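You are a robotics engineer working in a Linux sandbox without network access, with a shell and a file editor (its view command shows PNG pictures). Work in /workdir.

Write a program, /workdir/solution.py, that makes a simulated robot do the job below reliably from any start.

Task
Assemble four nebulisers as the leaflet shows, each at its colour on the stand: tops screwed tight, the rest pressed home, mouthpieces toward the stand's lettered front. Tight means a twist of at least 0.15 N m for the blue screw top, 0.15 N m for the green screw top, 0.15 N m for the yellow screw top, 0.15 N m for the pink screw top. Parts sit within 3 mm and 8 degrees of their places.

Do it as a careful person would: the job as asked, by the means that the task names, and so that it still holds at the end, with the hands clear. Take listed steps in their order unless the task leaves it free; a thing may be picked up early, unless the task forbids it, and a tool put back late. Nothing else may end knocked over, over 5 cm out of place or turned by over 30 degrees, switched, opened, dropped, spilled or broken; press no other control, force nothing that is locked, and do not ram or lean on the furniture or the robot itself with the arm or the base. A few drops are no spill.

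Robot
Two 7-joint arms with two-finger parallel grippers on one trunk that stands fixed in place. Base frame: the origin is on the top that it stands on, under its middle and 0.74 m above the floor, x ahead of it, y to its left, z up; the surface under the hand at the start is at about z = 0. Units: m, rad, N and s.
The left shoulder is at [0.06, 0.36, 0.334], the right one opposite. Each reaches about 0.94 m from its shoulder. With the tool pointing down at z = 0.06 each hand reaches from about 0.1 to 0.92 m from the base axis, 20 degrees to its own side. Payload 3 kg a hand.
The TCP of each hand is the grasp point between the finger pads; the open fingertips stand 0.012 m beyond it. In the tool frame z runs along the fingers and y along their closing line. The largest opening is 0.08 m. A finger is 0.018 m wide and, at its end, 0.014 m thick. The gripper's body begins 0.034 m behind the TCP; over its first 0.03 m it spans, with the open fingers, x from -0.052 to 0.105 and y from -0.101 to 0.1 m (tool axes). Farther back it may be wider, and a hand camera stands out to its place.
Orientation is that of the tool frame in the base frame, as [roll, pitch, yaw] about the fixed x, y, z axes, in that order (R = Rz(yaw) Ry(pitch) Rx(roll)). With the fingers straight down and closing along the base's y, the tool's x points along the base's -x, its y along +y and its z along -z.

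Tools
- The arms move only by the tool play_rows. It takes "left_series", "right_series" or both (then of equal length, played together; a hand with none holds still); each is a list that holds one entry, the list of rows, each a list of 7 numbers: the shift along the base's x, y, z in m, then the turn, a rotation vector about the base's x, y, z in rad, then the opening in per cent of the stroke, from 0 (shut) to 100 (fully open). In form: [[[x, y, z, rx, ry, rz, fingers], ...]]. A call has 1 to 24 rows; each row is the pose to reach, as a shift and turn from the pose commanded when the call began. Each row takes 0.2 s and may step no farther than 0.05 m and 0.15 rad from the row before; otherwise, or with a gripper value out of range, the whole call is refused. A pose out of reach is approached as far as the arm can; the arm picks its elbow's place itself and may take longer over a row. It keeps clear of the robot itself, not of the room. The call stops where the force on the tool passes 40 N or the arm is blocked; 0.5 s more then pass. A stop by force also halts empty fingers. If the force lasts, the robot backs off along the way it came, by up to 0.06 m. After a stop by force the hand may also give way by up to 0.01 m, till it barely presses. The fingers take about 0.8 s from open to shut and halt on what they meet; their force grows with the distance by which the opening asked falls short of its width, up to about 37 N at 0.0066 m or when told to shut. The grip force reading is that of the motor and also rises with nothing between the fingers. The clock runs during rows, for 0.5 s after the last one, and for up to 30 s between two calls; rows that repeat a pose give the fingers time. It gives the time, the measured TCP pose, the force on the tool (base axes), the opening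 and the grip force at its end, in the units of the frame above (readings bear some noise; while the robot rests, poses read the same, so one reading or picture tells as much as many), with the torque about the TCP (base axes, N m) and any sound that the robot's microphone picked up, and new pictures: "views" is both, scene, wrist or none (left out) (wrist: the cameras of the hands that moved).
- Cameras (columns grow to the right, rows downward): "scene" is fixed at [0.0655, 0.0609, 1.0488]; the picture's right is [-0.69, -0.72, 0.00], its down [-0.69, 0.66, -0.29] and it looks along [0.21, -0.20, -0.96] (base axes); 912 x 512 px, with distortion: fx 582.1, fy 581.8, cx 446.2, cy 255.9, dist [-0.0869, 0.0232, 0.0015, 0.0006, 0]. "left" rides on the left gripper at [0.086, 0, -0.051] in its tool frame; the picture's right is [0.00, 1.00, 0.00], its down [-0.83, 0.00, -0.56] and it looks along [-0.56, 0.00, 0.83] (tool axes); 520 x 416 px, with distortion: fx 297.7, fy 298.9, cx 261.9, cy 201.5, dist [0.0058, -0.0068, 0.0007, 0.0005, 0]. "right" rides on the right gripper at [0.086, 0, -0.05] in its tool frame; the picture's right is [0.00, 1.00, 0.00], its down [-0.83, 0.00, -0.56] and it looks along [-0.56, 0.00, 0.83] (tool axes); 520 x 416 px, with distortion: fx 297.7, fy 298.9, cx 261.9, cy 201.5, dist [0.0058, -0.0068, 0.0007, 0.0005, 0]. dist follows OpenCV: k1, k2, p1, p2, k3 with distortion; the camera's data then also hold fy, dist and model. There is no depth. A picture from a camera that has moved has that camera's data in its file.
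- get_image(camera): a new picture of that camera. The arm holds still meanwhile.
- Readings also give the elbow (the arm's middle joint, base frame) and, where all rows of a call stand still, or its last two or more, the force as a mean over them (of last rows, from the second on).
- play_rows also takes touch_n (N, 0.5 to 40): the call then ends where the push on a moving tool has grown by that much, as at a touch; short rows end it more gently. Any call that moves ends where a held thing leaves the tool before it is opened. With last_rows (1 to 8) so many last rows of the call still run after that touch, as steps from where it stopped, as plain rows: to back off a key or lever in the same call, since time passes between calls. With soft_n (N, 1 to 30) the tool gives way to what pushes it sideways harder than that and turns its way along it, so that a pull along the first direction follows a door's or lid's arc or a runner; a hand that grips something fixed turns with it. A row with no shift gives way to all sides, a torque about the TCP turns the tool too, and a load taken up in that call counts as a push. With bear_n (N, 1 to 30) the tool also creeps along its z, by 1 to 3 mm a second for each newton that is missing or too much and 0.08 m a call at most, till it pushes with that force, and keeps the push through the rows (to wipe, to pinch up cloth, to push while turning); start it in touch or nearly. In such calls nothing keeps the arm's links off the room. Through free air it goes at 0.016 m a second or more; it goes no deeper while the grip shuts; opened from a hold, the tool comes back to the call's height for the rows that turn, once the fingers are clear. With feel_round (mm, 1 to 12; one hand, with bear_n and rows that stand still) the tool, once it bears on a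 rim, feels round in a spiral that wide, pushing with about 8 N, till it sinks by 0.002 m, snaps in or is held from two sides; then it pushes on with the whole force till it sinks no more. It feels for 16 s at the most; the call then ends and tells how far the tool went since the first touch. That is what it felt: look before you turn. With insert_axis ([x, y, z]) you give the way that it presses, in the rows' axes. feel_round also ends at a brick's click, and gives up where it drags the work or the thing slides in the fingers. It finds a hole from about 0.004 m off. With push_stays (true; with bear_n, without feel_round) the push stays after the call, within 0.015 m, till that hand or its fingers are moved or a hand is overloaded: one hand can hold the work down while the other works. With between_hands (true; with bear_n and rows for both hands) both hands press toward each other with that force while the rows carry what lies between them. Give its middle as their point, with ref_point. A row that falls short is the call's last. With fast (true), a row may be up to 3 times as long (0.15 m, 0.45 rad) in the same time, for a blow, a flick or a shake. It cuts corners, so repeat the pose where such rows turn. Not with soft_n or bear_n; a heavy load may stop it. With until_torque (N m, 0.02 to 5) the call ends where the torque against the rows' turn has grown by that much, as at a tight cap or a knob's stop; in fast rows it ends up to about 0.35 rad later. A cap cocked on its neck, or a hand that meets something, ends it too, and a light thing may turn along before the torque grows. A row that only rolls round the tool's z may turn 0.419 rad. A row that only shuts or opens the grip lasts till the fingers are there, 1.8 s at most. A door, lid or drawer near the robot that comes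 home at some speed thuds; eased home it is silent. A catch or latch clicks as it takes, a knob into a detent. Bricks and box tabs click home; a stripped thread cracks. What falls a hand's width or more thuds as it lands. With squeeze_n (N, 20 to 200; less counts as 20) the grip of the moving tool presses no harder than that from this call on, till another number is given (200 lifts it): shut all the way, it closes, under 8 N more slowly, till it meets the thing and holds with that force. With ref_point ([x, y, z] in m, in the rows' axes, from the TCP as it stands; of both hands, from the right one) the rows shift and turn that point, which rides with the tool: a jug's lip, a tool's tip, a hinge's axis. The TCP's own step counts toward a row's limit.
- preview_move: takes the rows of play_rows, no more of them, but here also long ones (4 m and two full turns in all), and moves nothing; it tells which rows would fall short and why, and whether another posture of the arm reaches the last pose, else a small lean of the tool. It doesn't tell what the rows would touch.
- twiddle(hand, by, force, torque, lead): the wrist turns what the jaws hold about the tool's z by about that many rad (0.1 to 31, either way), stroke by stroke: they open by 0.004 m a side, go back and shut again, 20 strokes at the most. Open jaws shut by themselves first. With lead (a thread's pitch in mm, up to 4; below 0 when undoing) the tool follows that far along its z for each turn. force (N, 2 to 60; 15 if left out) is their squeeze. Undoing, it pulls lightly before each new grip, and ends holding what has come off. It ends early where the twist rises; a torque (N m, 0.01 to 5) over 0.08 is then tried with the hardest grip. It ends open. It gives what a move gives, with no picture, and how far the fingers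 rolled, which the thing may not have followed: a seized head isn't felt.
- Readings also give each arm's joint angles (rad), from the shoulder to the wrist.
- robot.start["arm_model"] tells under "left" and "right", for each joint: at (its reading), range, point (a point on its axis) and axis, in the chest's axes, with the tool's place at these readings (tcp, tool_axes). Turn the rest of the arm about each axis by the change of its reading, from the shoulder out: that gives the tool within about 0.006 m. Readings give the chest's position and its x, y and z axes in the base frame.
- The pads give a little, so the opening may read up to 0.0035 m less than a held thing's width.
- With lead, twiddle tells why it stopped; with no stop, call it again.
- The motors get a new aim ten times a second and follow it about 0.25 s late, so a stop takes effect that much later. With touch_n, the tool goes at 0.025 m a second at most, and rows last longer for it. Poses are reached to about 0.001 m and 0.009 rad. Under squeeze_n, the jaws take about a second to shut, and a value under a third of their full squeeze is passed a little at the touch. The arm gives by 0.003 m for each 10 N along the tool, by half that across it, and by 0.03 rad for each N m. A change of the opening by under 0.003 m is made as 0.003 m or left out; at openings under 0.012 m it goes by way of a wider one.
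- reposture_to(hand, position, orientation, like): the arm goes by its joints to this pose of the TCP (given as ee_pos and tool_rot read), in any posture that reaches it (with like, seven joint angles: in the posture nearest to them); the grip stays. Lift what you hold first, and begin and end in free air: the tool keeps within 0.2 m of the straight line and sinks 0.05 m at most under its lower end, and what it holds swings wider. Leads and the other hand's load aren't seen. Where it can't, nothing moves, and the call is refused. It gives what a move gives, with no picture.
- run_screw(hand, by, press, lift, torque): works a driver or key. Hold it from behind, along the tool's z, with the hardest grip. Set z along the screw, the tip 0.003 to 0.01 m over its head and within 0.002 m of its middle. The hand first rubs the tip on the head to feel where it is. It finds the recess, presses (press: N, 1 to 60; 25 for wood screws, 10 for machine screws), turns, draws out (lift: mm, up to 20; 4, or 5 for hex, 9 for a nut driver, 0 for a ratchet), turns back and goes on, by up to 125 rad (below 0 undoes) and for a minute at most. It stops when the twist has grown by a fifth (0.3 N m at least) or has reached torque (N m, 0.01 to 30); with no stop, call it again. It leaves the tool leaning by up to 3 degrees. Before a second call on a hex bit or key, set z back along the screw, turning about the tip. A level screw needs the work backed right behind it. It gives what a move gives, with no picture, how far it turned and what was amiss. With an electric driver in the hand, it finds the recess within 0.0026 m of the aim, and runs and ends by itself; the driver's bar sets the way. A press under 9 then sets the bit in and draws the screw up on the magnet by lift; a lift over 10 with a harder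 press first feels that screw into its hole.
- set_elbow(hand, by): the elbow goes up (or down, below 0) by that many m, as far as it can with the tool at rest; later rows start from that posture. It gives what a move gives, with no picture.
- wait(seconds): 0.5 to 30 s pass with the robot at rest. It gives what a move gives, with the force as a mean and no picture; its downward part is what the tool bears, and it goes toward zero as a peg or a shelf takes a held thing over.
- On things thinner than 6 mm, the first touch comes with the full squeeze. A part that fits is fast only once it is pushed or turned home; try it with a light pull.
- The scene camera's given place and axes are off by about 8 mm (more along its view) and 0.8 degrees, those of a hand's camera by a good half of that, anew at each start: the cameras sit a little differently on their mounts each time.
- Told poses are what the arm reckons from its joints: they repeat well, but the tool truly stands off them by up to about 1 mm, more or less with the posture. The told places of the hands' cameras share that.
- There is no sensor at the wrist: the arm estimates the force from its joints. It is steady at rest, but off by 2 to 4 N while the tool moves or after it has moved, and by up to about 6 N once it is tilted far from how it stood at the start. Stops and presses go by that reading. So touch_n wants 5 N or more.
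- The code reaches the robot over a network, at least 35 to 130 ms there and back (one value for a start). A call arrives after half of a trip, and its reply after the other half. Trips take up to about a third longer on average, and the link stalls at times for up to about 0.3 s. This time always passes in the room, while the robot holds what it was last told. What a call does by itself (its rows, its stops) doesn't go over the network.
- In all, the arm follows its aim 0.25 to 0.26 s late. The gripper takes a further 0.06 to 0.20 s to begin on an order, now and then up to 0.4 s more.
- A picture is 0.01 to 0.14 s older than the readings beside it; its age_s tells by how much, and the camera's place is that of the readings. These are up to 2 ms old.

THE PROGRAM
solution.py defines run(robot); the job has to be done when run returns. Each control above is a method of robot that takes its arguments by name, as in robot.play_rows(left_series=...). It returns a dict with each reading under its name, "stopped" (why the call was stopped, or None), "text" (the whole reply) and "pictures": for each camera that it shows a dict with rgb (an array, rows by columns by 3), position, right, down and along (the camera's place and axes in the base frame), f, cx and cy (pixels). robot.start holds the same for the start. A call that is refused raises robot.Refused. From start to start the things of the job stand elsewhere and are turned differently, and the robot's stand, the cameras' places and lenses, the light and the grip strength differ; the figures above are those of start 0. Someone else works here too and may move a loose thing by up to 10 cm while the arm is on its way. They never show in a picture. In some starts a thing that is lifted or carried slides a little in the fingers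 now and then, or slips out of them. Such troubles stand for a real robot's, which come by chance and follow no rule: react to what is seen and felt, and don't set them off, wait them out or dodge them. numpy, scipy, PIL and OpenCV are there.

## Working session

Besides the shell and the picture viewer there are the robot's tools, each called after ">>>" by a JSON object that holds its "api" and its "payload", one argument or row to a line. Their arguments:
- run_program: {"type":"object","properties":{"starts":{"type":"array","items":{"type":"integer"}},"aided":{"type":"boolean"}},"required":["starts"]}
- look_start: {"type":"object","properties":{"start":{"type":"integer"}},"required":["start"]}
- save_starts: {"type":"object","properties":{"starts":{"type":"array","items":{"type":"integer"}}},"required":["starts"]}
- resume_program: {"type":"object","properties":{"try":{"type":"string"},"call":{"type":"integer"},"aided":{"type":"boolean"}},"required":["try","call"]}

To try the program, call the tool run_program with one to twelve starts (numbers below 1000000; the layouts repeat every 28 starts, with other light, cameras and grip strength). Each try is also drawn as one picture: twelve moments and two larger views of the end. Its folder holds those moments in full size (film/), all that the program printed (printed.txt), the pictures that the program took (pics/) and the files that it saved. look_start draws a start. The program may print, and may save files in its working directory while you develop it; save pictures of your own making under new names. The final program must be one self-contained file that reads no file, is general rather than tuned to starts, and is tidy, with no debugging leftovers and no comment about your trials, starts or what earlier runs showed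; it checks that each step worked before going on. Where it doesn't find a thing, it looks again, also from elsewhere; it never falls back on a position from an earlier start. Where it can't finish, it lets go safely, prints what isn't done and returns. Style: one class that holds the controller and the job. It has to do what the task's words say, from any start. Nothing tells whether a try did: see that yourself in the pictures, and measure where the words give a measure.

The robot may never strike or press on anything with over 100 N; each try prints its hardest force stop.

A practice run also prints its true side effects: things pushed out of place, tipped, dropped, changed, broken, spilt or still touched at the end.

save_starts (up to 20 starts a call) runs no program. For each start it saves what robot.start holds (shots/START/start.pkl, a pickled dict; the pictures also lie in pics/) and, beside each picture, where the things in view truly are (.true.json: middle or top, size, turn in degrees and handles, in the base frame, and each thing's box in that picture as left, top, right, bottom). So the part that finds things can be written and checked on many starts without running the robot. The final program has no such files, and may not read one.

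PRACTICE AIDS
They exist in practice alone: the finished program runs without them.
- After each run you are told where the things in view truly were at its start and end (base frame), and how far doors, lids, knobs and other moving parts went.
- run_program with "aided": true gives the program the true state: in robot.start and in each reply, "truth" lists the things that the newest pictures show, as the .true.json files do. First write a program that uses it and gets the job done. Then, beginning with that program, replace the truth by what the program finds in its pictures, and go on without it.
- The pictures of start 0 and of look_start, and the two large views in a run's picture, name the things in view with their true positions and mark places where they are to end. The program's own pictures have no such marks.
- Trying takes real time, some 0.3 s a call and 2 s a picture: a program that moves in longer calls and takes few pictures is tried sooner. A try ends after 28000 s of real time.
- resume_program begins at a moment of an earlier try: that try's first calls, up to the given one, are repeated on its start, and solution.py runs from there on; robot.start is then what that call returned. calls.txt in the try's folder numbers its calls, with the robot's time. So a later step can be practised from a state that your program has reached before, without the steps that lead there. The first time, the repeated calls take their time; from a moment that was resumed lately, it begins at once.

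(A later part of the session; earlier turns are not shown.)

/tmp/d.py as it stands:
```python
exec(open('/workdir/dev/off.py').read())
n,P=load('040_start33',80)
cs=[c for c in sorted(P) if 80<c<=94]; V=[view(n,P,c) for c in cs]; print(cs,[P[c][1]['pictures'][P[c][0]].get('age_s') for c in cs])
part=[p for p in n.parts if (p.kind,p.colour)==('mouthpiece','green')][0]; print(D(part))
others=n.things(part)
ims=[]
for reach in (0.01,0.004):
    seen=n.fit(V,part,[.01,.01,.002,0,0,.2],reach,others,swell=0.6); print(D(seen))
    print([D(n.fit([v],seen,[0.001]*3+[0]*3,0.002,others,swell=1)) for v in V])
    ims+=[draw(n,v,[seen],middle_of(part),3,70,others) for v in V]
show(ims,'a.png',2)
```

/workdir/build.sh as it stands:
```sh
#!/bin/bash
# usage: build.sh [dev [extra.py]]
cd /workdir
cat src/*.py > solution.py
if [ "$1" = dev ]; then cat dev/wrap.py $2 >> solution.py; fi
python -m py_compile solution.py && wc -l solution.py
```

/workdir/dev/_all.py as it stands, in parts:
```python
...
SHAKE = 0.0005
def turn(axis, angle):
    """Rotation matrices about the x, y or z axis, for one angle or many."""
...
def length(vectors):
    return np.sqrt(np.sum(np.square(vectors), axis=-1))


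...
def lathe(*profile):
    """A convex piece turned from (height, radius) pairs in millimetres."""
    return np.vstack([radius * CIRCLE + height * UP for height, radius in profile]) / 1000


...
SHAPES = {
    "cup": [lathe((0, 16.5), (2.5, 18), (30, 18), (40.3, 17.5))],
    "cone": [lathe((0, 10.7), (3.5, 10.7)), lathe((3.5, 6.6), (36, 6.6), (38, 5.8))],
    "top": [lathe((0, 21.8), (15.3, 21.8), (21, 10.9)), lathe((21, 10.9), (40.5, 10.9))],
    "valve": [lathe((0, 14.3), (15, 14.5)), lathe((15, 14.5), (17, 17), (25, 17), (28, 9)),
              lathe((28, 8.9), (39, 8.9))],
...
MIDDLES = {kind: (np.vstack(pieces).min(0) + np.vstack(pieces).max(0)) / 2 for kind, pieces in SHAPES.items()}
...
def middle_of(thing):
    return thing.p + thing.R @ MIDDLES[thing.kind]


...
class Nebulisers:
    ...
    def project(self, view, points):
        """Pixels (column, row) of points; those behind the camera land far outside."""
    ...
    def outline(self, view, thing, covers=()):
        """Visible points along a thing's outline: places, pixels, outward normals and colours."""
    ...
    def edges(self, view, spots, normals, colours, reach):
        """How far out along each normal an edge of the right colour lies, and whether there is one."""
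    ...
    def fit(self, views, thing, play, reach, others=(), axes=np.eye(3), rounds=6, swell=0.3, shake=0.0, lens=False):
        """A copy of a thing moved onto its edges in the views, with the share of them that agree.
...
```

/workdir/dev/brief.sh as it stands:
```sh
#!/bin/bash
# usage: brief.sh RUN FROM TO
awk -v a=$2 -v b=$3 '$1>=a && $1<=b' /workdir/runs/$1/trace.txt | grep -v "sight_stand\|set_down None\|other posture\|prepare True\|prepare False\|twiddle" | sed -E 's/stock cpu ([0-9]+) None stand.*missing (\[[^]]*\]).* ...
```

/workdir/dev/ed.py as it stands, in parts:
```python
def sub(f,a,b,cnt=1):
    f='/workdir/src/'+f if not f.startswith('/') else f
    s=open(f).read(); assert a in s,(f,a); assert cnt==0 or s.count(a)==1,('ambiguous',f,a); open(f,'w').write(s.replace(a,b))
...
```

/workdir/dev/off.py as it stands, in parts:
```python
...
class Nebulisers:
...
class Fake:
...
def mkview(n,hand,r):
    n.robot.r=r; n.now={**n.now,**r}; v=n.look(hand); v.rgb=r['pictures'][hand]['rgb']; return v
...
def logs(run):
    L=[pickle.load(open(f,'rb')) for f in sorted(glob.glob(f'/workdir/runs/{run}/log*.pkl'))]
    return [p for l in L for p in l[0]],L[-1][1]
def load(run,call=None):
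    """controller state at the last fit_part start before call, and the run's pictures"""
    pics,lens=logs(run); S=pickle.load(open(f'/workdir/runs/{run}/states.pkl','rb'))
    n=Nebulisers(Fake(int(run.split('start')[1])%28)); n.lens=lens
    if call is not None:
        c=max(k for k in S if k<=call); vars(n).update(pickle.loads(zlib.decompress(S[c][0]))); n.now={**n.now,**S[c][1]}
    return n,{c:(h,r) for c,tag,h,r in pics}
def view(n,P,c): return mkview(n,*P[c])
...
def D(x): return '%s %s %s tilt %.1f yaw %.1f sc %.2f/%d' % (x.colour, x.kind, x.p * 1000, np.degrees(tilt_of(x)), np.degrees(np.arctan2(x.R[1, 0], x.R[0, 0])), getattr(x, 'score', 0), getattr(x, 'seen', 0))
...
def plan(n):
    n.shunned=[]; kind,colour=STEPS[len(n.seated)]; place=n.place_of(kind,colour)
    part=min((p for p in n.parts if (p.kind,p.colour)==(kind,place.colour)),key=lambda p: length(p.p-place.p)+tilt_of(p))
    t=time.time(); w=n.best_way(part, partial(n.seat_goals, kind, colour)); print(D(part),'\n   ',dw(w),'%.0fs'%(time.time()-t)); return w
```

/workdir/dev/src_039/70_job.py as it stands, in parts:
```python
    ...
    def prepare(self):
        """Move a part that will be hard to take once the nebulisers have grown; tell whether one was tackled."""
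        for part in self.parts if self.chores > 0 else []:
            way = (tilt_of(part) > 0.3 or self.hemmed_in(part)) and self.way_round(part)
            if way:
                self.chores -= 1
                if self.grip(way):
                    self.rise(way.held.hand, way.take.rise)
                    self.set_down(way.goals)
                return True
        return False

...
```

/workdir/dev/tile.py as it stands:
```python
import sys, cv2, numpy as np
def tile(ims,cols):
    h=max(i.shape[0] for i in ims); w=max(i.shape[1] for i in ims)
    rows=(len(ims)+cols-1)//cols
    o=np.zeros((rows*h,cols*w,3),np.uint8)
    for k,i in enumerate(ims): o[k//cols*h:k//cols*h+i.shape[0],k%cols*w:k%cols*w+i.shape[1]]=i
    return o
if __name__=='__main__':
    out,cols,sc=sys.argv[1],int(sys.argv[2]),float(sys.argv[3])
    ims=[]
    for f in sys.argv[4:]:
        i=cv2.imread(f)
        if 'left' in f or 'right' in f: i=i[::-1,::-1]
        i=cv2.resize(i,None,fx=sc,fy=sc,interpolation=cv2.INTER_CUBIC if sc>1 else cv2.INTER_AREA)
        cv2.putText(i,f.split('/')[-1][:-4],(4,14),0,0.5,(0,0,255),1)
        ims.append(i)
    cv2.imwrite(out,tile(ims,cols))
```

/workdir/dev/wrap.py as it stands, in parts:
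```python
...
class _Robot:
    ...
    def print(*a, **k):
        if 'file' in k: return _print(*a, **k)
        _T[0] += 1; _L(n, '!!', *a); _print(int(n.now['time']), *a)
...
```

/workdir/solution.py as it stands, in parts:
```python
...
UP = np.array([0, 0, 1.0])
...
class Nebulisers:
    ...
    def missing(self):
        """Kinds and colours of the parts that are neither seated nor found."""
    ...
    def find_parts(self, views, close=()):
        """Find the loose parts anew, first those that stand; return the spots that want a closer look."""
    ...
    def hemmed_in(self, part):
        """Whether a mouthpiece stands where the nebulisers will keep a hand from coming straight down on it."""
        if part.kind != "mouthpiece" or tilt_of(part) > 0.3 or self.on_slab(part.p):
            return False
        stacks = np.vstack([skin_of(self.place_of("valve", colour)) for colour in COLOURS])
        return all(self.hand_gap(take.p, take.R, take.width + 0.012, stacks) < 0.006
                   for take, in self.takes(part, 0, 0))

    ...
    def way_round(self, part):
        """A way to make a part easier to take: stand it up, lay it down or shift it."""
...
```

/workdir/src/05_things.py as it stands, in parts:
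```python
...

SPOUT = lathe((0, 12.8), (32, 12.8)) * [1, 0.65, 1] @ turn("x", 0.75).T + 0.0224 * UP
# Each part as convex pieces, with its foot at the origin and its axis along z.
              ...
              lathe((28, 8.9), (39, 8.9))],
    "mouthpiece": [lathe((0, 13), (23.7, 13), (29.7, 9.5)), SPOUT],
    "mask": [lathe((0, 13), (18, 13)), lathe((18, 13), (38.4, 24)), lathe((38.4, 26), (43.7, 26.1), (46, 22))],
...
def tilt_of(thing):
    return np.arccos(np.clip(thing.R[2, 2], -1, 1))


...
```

View /workdir/dev/a.png

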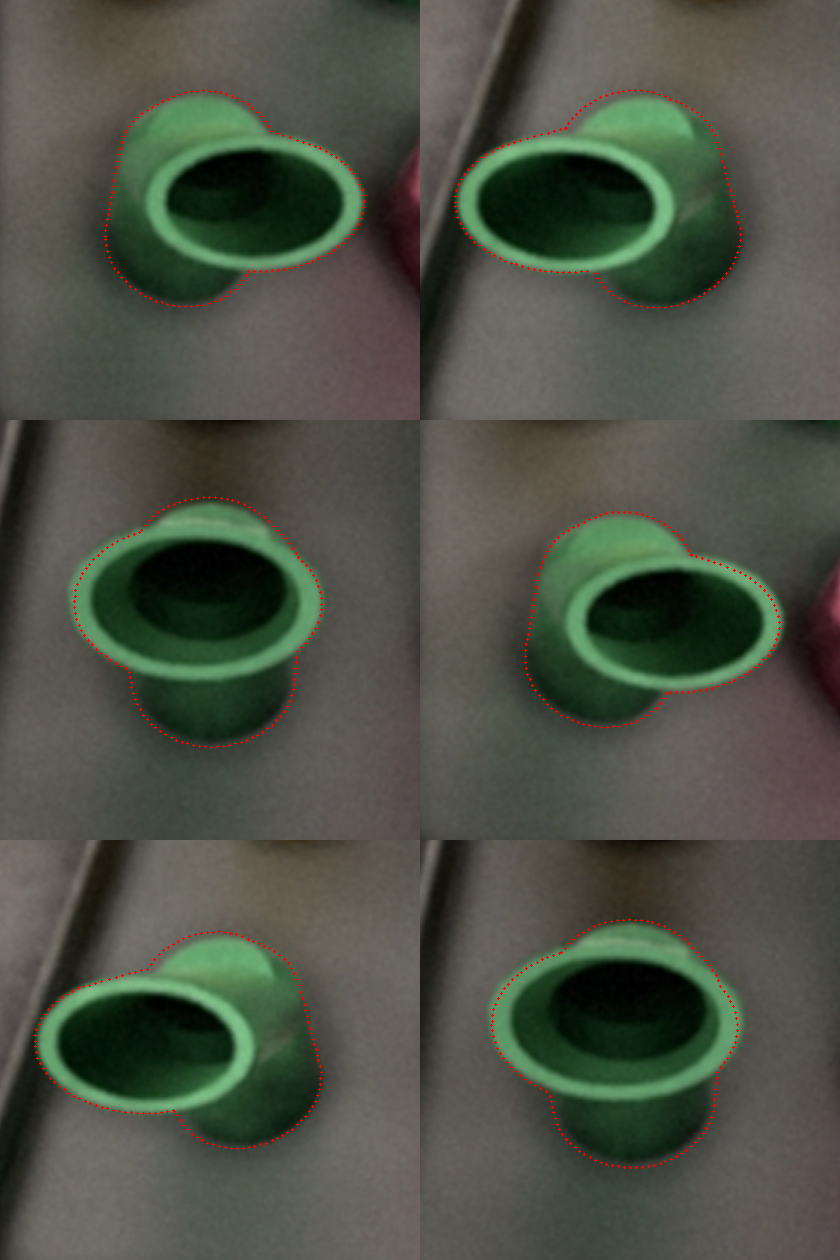

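```bash
cd /workdir && cat > /tmp/m1.py <<'E'
exec(open('/workdir/dev/off.py').read())
out=[]
for run in [os.path.basename(d) for d in sorted(glob.glob('runs/039*'))]:
    pics,lens=logs(run); n=Nebulisers(Fake(1)); n.lens=lens
    G={}
    for c,tag,h,r in pics:
        for t in r.get('truth',[]):
            if 'mouthpiece' in t['name'] and t['tilt']<2 and t['centre'][2]<0.04 and length(np.array(t['centre'])-r['pictures'][h]['position'])<0.2 and length(np.array(t['centre'])-r[h+'_ee_pos'])>0.03:
                G.setdefault((t['name'].split()[0],tuple(t['centre']),t['yaw'],h),[]).append((c,h,r,t))
    for c,tag,h,r in pics[:20]: mkview(n,h,r)
    for (col,cen,yaw,h),L in G.items():
        L=sorted(L,key=lambda x:length(np.array(cen)-x[2]['pictures'][h]['position']))[:7]
        V=[mkview(n,h,r) for c,h,r,t in L]
        R=turn('z',np.radians(yaw)); part=Record(kind='mouthpiece',colour=col,R=R,p=np.array(cen)-R@MIDDLES['mouthpiece']); part.p[2]=L[0][3]['foot_top_z'][0]
        f=n.fit(V,part,[.002,.002,.001,0,0,.02],0.003,shake=SHAKE)
        keep=[]
        for v in V:
            g=n.fit([v],f,[.001]*3+[0]*3,0.002,swell=1)
            if g.score>0.42 and g.seen>70:
                v.signals={k:v.signals[k] for k in ('white',col)}; v.signals['white']=v.signals[col]; v.masks=v.tint=v.rgb=None; keep.append(v)
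        if len(keep)>=2: out.append((run,{k:x.copy() for k,x in lens.items()},part,f,keep,np.array(cen)))
        print(run,col,len(V),len(keep),'%.2f'%f.score,(f.p-part.p)@R*1000,L[0][3]['size'],L[0][3]['foot_top_z'])
pickle.dump(out,open('/tmp/mouth.pkl','wb'))
E
python /tmp/m1.py
```

```text
039_start31 green 7 3 0.85 [ 0.42 -0.02  0.74] [0.026, 0.041, 0.051] [0.004, 0.055]
039_start31 green 7 4 0.77 [ 0.52 -1.61  0.39] [0.026, 0.041, 0.051] [0.004, 0.055]
039_start31 blue 7 3 0.78 [-0.01  0.7  -0.5 ] [0.026, 0.041, 0.051] [0.004, 0.055]
039_start31 blue 7 4 0.76 [0.43 0.26 0.59] [0.026, 0.041, 0.051] [0.004, 0.055]
039_start35 green 3 3 0.77 [-0.28 -1.38 -0.52] [0.026, 0.041, 0.051] [0.004, 0.055]
039_start35 green 7 3 0.72 [-0.52  0.29  0.59] [0.026, 0.041, 0.051] [0.0, 0.051]
039_start35 blue 7 4 0.68 [-0.23  1.4  -0.08] [0.026, 0.041, 0.051] [0.004, 0.055]
039_start35 green 7 0 0.00 [0. 0. 0.] [0.026, 0.041, 0.051] [0.0, 0.051]
039_start35 blue 7 7 0.67 [-0.49  0.39  1.09] [0.026, 0.041, 0.051] [0.004, 0.055]
039_start36 green 7 5 0.78 [-0.1  -0.22  1.28] [0.026, 0.041, 0.051] [0.0, 0.051]
039_start36 blue 7 1 0.75 [-0.33 -0.53 -0.16] [0.026, 0.041, 0.051] [0.004, 0.055]
039_start36 green 3 0 0.00 [0. 0. 0.] [0.026, 0.041, 0.051] [0.0, 0.051]
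039_start36 blue 7 5 0.68 [-0.31 -1.44  1.19] [0.026, 0.041, 0.051] [0.004, 0.055]
039_start39 blue 7 6 0.79 [-0.8   0.08  0.69] [0.026, 0.041, 0.051] [0.004, 0.055]
039_start39 green 7 7 0.60 [ 0.23 -1.17  0.12] [0.026, 0.041, 0.051] [0.004, 0.055]
039_start39 blue 7 2 0.74 [ 0.4  -0.1   0.51] [0.026, 0.041, 0.051] [0.004, 0.055]
039_start39 green 7 3 0.87 [-0.85 -0.15 -0.25] [0.026, 0.041, 0.051] [0.004, 0.055]
039_start40 green 7 2 0.56 [ 0.99 -1.21 -0.35] [0.026, 0.041, 0.051] [0.004, 0.055]
039_start40 green 7 2 0.67 [-1.4  -0.07 -0.69] [0.026, 0.041, 0.051] [0.004, 0.055]
039_start40 blue 7 2 0.79 [-0.27  0.18 -0.36] [0.026, 0.041, 0.051] [0.004, 0.055]
039_start40 blue 6 4 0.62 [ 0.46 -0.45  1.12] [0.026, 0.041, 0.051] [0.004, 0.055]
039_start47 green 3 3 0.72 [ 0.42 -1.91  0.23] [0.026, 0.041, 0.051] [0.004, 0.055]
039_start47 green 7 4 0.91 [0.28 0.78 1.42] [0.026, 0.041, 0.051] [0.0, 0.051]
039_start47 blue 7 1 0.79 [ 0.83  0.42 -0.54] [0.026, 0.041, 0.051] [0.004, 0.055]
039_start47 green 7 1 0.92 [ 0.15  0.79 -0.46] [0.026, 0.041, 0.051] [0.0, 0.051]
039_start47 blue 6 5 0.76 [ 0.53 -0.39 -0.1 ] [0.026, 0.041, 0.051] [0.004, 0.055]
039_start48 green 7 1 0.63 [-1.91 -0.94 -1.45] [0.026, 0.041, 0.051] [0.004, 0.055]
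039_start48 green 7 7 0.67 [ 0.07 -0.93  0.36] [0.026, 0.041, 0.051] [0.004, 0.055]
039_start48 blue 7 2 0.61 [-0.8  -0.23  0.43] [0.026, 0.041, 0.051] [0.004, 0.055]
039_start48 blue 7 7 0.69 [ 0.01 -1.05  0.55] [0.026, 0.041, 0.051] [0.004, 0.055]
039_start51 blue 7 1 0.69 [-0.45  0.43 -0.2 ] [0.026, 0.041, 0.051] [0.004, 0.055]
039_start51 green 7 3 0.91 [ 0.45  0.23 -0.53] [0.026, 0.041, 0.051] [0.004, 0.055]
039_start51 blue 7 7 0.72 [-0.18 -0.42  0.54] [0.026, 0.041, 0.051] [0.004, 0.055]
039_start51 green 7 5 0.62 [ 0.33 -0.36  0.57] [0.026, 0.041, 0.051] [0.004, 0.055]
039_start52 blue 7 4 0.61 [-0.1   0.35  1.  ] [0.026, 0.041, 0.051] [0.004, 0.055]
039_start52 green 7 3 0.70 [ 0.14 -0.01  0.44] [0.026, 0.041, 0.051] [0.004, 0.055]
039_start52 green 7 6 0.70 [ 0.46 -0.96  0.32] [0.026, 0.041, 0.051] [0.004, 0.055]
039_start52 blue 7 7 0.74 [-0.36 -0.44  1.1 ] [0.026, 0.041, 0.051] [0.004, 0.055]
039_start53 blue 7 5 0.64 [-0.52 -0.46  0.79] [0.026, 0.041, 0.051] [0.004, 0.055]
039_start53 green 7 5 0.71 [-0.45 -0.69  0.51] [0.026, 0.041, 0.051] [0.004, 0.055]
039_start53 blue 5 0 0.57 [ 0.23  1.26 -0.23] [0.026, 0.041, 0.051] [0.004, 0.055]
039_start53 green 3 0 0.00 [0. 0. 0.] [0.026, 0.041, 0.051] [0.004, 0.055]
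039_start54 blue 7 7 0.69 [-0.85 -0.03 -0.28] [0.026, 0.041, 0.051] [0.004, 0.055]
039_start54 green 7 4 0.79 [-0.33  0.4   0.2 ] [0.026, 0.041, 0.051] [0.004, 0.055]
039_start54 blue 7 1 0.59 [-0.86  0.56  0.42] [0.026, 0.041, 0.051] [0.004, 0.055]
039_start54 green 7 3 0.62 [ 0.37 -0.56 -0.53] [0.026, 0.041, 0.051] [0.004, 0.055]
039_start55 green 7 1 0.60 [-0.36  0.06  1.12] [0.026, 0.041, 0.051] [0.004, 0.055]
039_start55 blue 7 2 0.75 [-0.31  0.57 -0.21] [0.026, 0.041, 0.051] [0.004, 0.055]
039_start55 green 7 3 0.69 [-0.49  0.24  0.73] [0.026, 0.041, 0.051] [0.004, 0.055]
039_start55 blue 3 3 0.77 [ 0.42 -0.05  0.43] [0.026, 0.041, 0.051] [0.004, 0.055]
```

```bash
cd /workdir && cat > /tmp/m2.py <<'E'
exec(open('/workdir/dev/off.py').read())
from scipy.optimize import least_squares
from scipy.sparse import lil_matrix
C=pickle.load(open('/tmp/mouth.pkl','rb')); n=Nebulisers(Fake(1))
def shape(t):
    r,h1,h2,r2,a0,a1,fl,L,ang,z0,y0=t
    return [lathe((0,r),(h1,r),(h2,r2)), lathe((0,a0),(L,a1))*[1,fl/10,1]@turn('x',ang/10).T+[0,y0/1000,z0/1000]]
t0=np.array([13,23.7,29.7,9.5,12.8,12.8,6.5,32,7.5,22.4,0]); t=t0.copy()
def report():
    S=[];E=[];F=[]
    for run,lens,part,f,V,cen in C:
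        n.lens=lens; g=n.fit(V,f,[.01,.01,.002,0,0,.2],0.003,swell=.6,shake=0.0003); F.append(g); S.append(g.score); E.append((middle_of(g)-cen)@g.R*1000)
    print('score',np.mean(S).round(3),np.min(S).round(2),'err',np.mean(E,0),np.std(E,0),'size',np.ptp(np.vstack(SHAPES['mouthpiece']),axis=0)*1000,flush=True); return F
F=report()
for it in range(3):
    data=[]
    for i,((run,lens,part,f,V,cen),g) in enumerate(zip(C,F)):
        n.lens=lens
        for v in V:
            gv=n.fit([v],g,[.0005]*3+[0]*3,0.002,swell=1)
            pl,sp,no,co=n.outline(v,gv); m,ok=n.edges(v,sp,no,co,3)
            data.append((i,lens,v,(sp+no*m[:,None])[ok],length(v.at-g.p)))
    k=len(t); nc=len(C)
    def res(x):
        P=shape(x[:k]); out=[]
        mid=(np.vstack(P).min(0)+np.vstack(P).max(0))/2
        for j,(i,lens,v,px,dist) in enumerate(data):
            n.lens=lens; u=x[k+5*i:k+5*i+5]; w=x[k+5*nc+2*j:][:2]; R=turn('z',u[3]/50)@F[i].R; p=F[i].p+u[:3]/1000
            d=[]
            for piece in P:
                q=n.project(v,piece@R.T+p)+w; hull=q[cv2.convexHull(q.astype(np.float32),returnPoints=False)[:,0]]
                side=np.roll(hull,-1,0)-hull; nor=side[:,::-1]*[1,-1]/(length(side)[:,None]+1e-9)
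                d.append((px@nor.T-(hull*nor).sum(1)).max(1))
            out.append(np.concatenate([np.min(d,0)-u[4]-lens[v.hand][9],w,(p+R@mid-C[i][5])*1000,[u[4]*6]]))
        return np.concatenate(out+[(x[:k]-t0)*0.5])
    x=np.concatenate([t,np.zeros(5*nc+2*len(data))]); N=len(res(x)); J=lil_matrix((N,len(x)),dtype=int); J[:,:k]=1; a=0
    for j,d in enumerate(data):
        m=len(d[3])+6; J[a:a+m,k+5*d[0]:k+5*d[0]+5]=1; J[a:a+m,k+5*nc+2*j:k+5*nc+2*j+2]=1; a+=m
    r=least_squares(res,x,jac_sparsity=J,loss='soft_l1',f_scale=0.7,max_nfev=15,diff_step=None)
    t=r.x[:k]; print(t)
    SHAPES['mouthpiece']=shape(t); MIDDLES['mouthpiece']=(np.vstack(shape(t)).min(0)+np.vstack(shape(t)).max(0))/2
    F=report()
E
timeout 560 python /tmp/m2.py
```

```text
score 0.729 0.59 err [-0.04 -0.31  0.37] [0.56 0.72 0.79] size [26.   40.9  51.49]
[12.76 23.37 28.92  9.16 12.38 13.41  6.34 31.8   7.29 22.47 -0.9 ]
score 0.832 0.68 err [-0.06 -0.42  0.27] [0.51 0.75 0.65] size [26.81 41.17 51.85]
[12.75 23.25 29.    9.07 12.37 13.42  6.33 31.8   7.25 22.45 -0.95]
score 0.831 0.68 err [-0.06 -0.41  0.25] [0.51 0.75 0.66] size [26.84 41.16 51.88]
[12.75 23.25 29.01  9.07 12.37 13.42  6.33 31.8   7.26 22.47 -0.96]
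score 0.831 0.68 err [-0.07 -0.41  0.24] [0.52 0.75 0.66] size [26.84 41.16 51.89]
```

```bash
cd /workdir && cat > /tmp/ed2.py <<'E'
exec(open('/workdir/dev/ed.py').read())
sub('05_things.py','''SPOUT = lathe((0, 12.8), (32, 12.8)) * [1, 0.65, 1] @ turn("x", 0.75).T + 0.0224 * UP''','''SPOUT = lathe((0, 12.4), (31.8, 13.4)) * [1, 0.633, 1] @ turn("x", 0.726).T + [0, -0.001, 0.0225]''')
sub('05_things.py','''lathe((0, 13), (23.7, 13), (29.7, 9.5)), SPOUT''','''lathe((0, 12.8), (23.3, 12.8), (29, 9.1)), SPOUT''')
sub('70_job.py','''            way = (tilt_of(part) > 0.3 or self.hemmed_in(part)) and self.way_round(part)''','''            way = (0.3 < tilt_of(part) < 2.05 or self.hemmed_in(part)) and self.way_round(part)''')
s=open('/workdir/src/05_things.py').read(); open('/workdir/src/05_things.py','w').write(s[1:] if s.startswith('\n') else s)
E
python /tmp/ed2.py; ./build.sh; sed -n 98,105p solution.py; python /tmp/d.py; cat > /tmp/f.py <<'E'
exec(open('/workdir/dev/off.py').read())
n,P=load('040_start50',978)
V={c:view(n,P,c) for c in sorted(P) if 872<c<=910}
t=time.time(); d=n.find_parts(list(V.values())); print(list(V),time.time()-t,d,n.missing(),[D(p) for p in n.parts if p.colour=='blue'])
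plan(n)
E
python /tmp/f.py
```

```text
1712 solution.py
def balls(points, radius):
    points = np.reshape(points, (-1, 3))
    return np.column_stack([points, np.full(len(points), radius)])


# ---- The things ----
HUES = {"blue": 214, "green": 131, "yellow": 47, "pink": 343}
COLOURS = tuple(HUES)
[89, 91, 94] [0.102, 0.101, 0.101]
green mouthpiece [ 278.98 -275.03    3.  ] tilt 0.0 yaw -89.4 sc 0.85/205
green mouthpiece [ 280.53 -274.92    4.84] tilt 0.0 yaw -90.2 sc 0.85/388
['green mouthpiece [ 280.47 -274.89    4.94] tilt 0.0 yaw -90.2 sc 0.92/124', 'green mouthpiece [ 280.26 -275.13    4.68] tilt 0.0 yaw -90.2 sc 0.89/133', 'green mouthpiece [ 280.61 -274.87    4.99] tilt 0.0 yaw -90.2 sc 0.95/132']
green mouthpiece [ 280.52 -274.92    4.85] tilt 0.0 yaw -90.2 sc 0.87/389
['green mouthpiece [ 280.47 -274.88    4.94] tilt 0.0 yaw -90.2 sc 0.92/124', 'green mouthpiece [ 280.25 -275.14    4.7 ] tilt 0.0 yaw -90.2 sc 0.89/133', 'green mouthpiece [ 280.61 -274.87    5.  ] tilt 0.0 yaw -90.2 sc 0.95/132']
[877, 880, 883, 886, 889, 896, 899, 902, 905, 909] 26.168457746505737 [] [('mouthpiece', 'blue')] []
white cone [ 293.2  -334.32    3.  ] tilt 0.0 yaw -0.0 sc 0.66/177 
    way white cone(0) left lean -0.25 w 13 cost 4.2+1.0 take [ 293.2  -334.32   41.  ] put [258. -84.  38.] lean -0.25 tilt 0 tabl 12s
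```

```bash
cd /workdir && sed -i "s/^n,P=load/STEPS.sort(key=lambda s:['blue','yellow','green','pink'].index(s[1]))\nn,P=load/" /tmp/f.py && python /tmp/f.py; dev/brief.sh 040_start35 420 560 200 | grep -v doubts | head -50
```

```text
[877, 880, 883, 886, 889, 896, 899, 902, 905, 909] 28.72899031639099 [array([0.18, 0.02, 0.13])] [] ['blue mouthpiece [188.03  16.41 106.72] tilt 2.9 yaw -93.0 sc 0.76/211']
blue mouthpiece [188.03  16.41 106.72] tilt 2.9 yaw -93.0 sc 0.76/211 
    way blue mouthpiece(2) left lean 0.00 w 26 cost 0.6+0.5 take [188.37  15.21 131.69] put [188.5   16.86 129.1 ] lean 0.00 tilt 0 seat 0s
 433 785.4 stock cpu 90 missing []
 433 785.4 == cup yellow
 433 785.4 best_way way yellow cup(91) left lean -0.25 cost 2.9+7.0 take [397.9 265.1 33. ] put [398.8 -90.4 32.3] lean 1.03 tilt 18 tabl cpu 5
 441 824.4 refit off 2.4 yellow cup [390.9 238.9 22.7] tilt 91.2 yaw -24.0 sc 0.78/120 truth-est [-0.2 1.7 -0.3] z [0.001, 0.043] yaw -14.0 tilt 90
 443 825.7 refit off 0.4 yellow cup [391.1 238.7 22.4] tilt 90.5 yaw -18.2 sc 0.95/97 truth-est [-0.3 1.8 -0.3] z [0.001, 0.043] yaw -14.0 tilt 90
 446 831.1 grip True yellow cup [-20.7 0. 17.4] tilt 104.0 yaw 32.0 sc 0.95/448 w 0.0343
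 451 840.2 in_hand px 5.6 sc 0.83/120 mid [-1.2 0. 12.5] -> [-0.8 -0.1 13.6] tilt 17.9 -> 18.4 truth (array([ 0.9, -0.3, 12.3]), 18)
 454 843.1 in_hand px 3.3 sc 0.86/120 mid [-0.8 -0.1 13.6] -> [-0.9 -0. 12.9] tilt 17.9 -> 17.7 truth (array([ 0.3, -0.9, 12.4]), 17)
 456 849.1 > play_rows l ['touch_n'] [398.1 -91.1 31.1] F [-1.2, 3.0, 4.7] w 0.0343 q7 -0.52 touch
 460 853.5 refit off 5.2 yellow cup [399.3 -92.1 0.6] tilt 0.0 yaw 51.3 sc 0.94/120 truth-est [-0.3 1.1 0.2] z [0.0, 0.041] yaw -107.0 tilt 0
 460 853.5 == cup yellow
 460 853.5 best_way way yellow cup(0) left lean 0.00 cost 0.8+0.7 take [399.3 -92.1 30.6] put [277.3 -86.2 52.8] lean -0.00 tilt 0 seat 
 469 865.1 refit off 1.8 yellow cup [398.9 -90.8 -0.6] tilt 0.0 yaw 51.3 sc 0.96/120 truth-est [ 0.1 -0.2 1.4] z [0.0, 0.041] yaw -107.0 tilt 0
 471 866.3 refit off 0.1 yellow cup [398.8 -90.8 -0.7] tilt 0.0 yaw 51.3 sc 0.95/120 truth-est [ 0.2 -0.2 1.5] z [0.0, 0.041] yaw -107.0 tilt 0
 473 870.8 grip True yellow cup [-0.2 0. 30.1] tilt 179.9 yaw -75.1 sc 0.95/448 w 0.0356
 475 873.6 > reposture_to l [] [368.9 -88.5 92.4] F [-0.2, 0.4, 1.4] w 0.0 q7 -2.70 {'stopped': 'stopped (left hand): the held thing left the tool'}
 475 873.6 !! yellow cup: a part slipped out of the fingers
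 512 915.4 stock cpu 25 missing []
 512 915.4 == cup yellow
 512 915.4 best_way way yellow cup(0) left lean 0.00 cost 0.7+0.5 take [384.6 -89.5 33. ] put [277. -86.3 53.3] lean 0.00 tilt 0 seat 
 523 954.3 refit off 3.6 yellow cup [384.6 -89.9 -0.6] tilt 0.0 yaw -0.0 sc 0.82/120 truth-est [ 0.4 -0.1 1.4] z [0.0, 0.041] yaw -110.0 tilt 0
 525 955.5 refit off 0.2 yellow cup [384.5 -89.9 -0.8] tilt 0.0 yaw -0.0 sc 0.96/120 truth-est [ 0.5 -0.1 1.6] z [0.0, 0.041] yaw -110.0 tilt 0
 527 960.2 grip True yellow cup [ 0.1 0. 29.3] tilt 180.0 yaw 15.0 sc 0.98/222 w 0.0360
 528 961.5 > play_rows l [] [384.5 -89.7 98.9] F [-0.3, 1.2, 0.2] w 0.002 q7 -1.83 the held thing left the tool
 528 961.5 !! yellow cup: a part slipped out of the fingers
```

```bash
cd /workdir && ./build.sh && cp -r src dev/src_041 && md5sum solution.py && grep -c "truth\|pickle\|open(" solution.py; head -c 900 runs/039_start31/calls.txt; grep twiddle runs/039_start31/calls.txt | head -3 | cut -c1-300
```

```text
1712 solution.py
1f93f129b6d04640a68a9b26d87b8dcb  solution.py
0
1 2.0 s play_rows
2 3.9 s play_rows
3 4.7 s play_rows
4 7.1 s reposture_to
5 8.2 s wait
6 9.9 s reposture_to
7 11.0 s wait
8 11.1 s get_image
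9 13.0 s reposture_to
10 14.1 s wait
11 14.2 s get_image
12 17.2 s reposture_to
13 18.3 s wait
14 18.4 s get_image
15 20.0 s reposture_to
16 21.1 s wait
17 21.1 s get_image
18 23.0 s reposture_to
19 24.1 s wait
20 24.1 s get_image
21 25.0 s play_rows
22 26.9 s reposture_to
23 29.2 s reposture_to
24 30.3 s wait
25 31.6 s reposture_to
26 34.1 s reposture_to
27 35.2 s wait
28 35.2 s get_image
29 37.0 s reposture_to
30 38.1 s wait
31 38.1 s get_image
32 40.5 s reposture_to
33 41.6 s wait
34 41.6 s get_image
35 43.8 s reposture_to
36 44.9 s wait
37 45.0 s get_image
38 46.8 s reposture_to
39 47.8 s wait
40 47.9 s get_image
41 51.6 s reposture_to
42 52.7 s wait
43 52.8 s get_image
44 55.0 s reposture_to
45 56.0 s wait
46 56.1 s get_image
47 59.1 s repostu428 653.0 s twiddle
430 662.9 s twiddle
432 672.8 s twiddle
```

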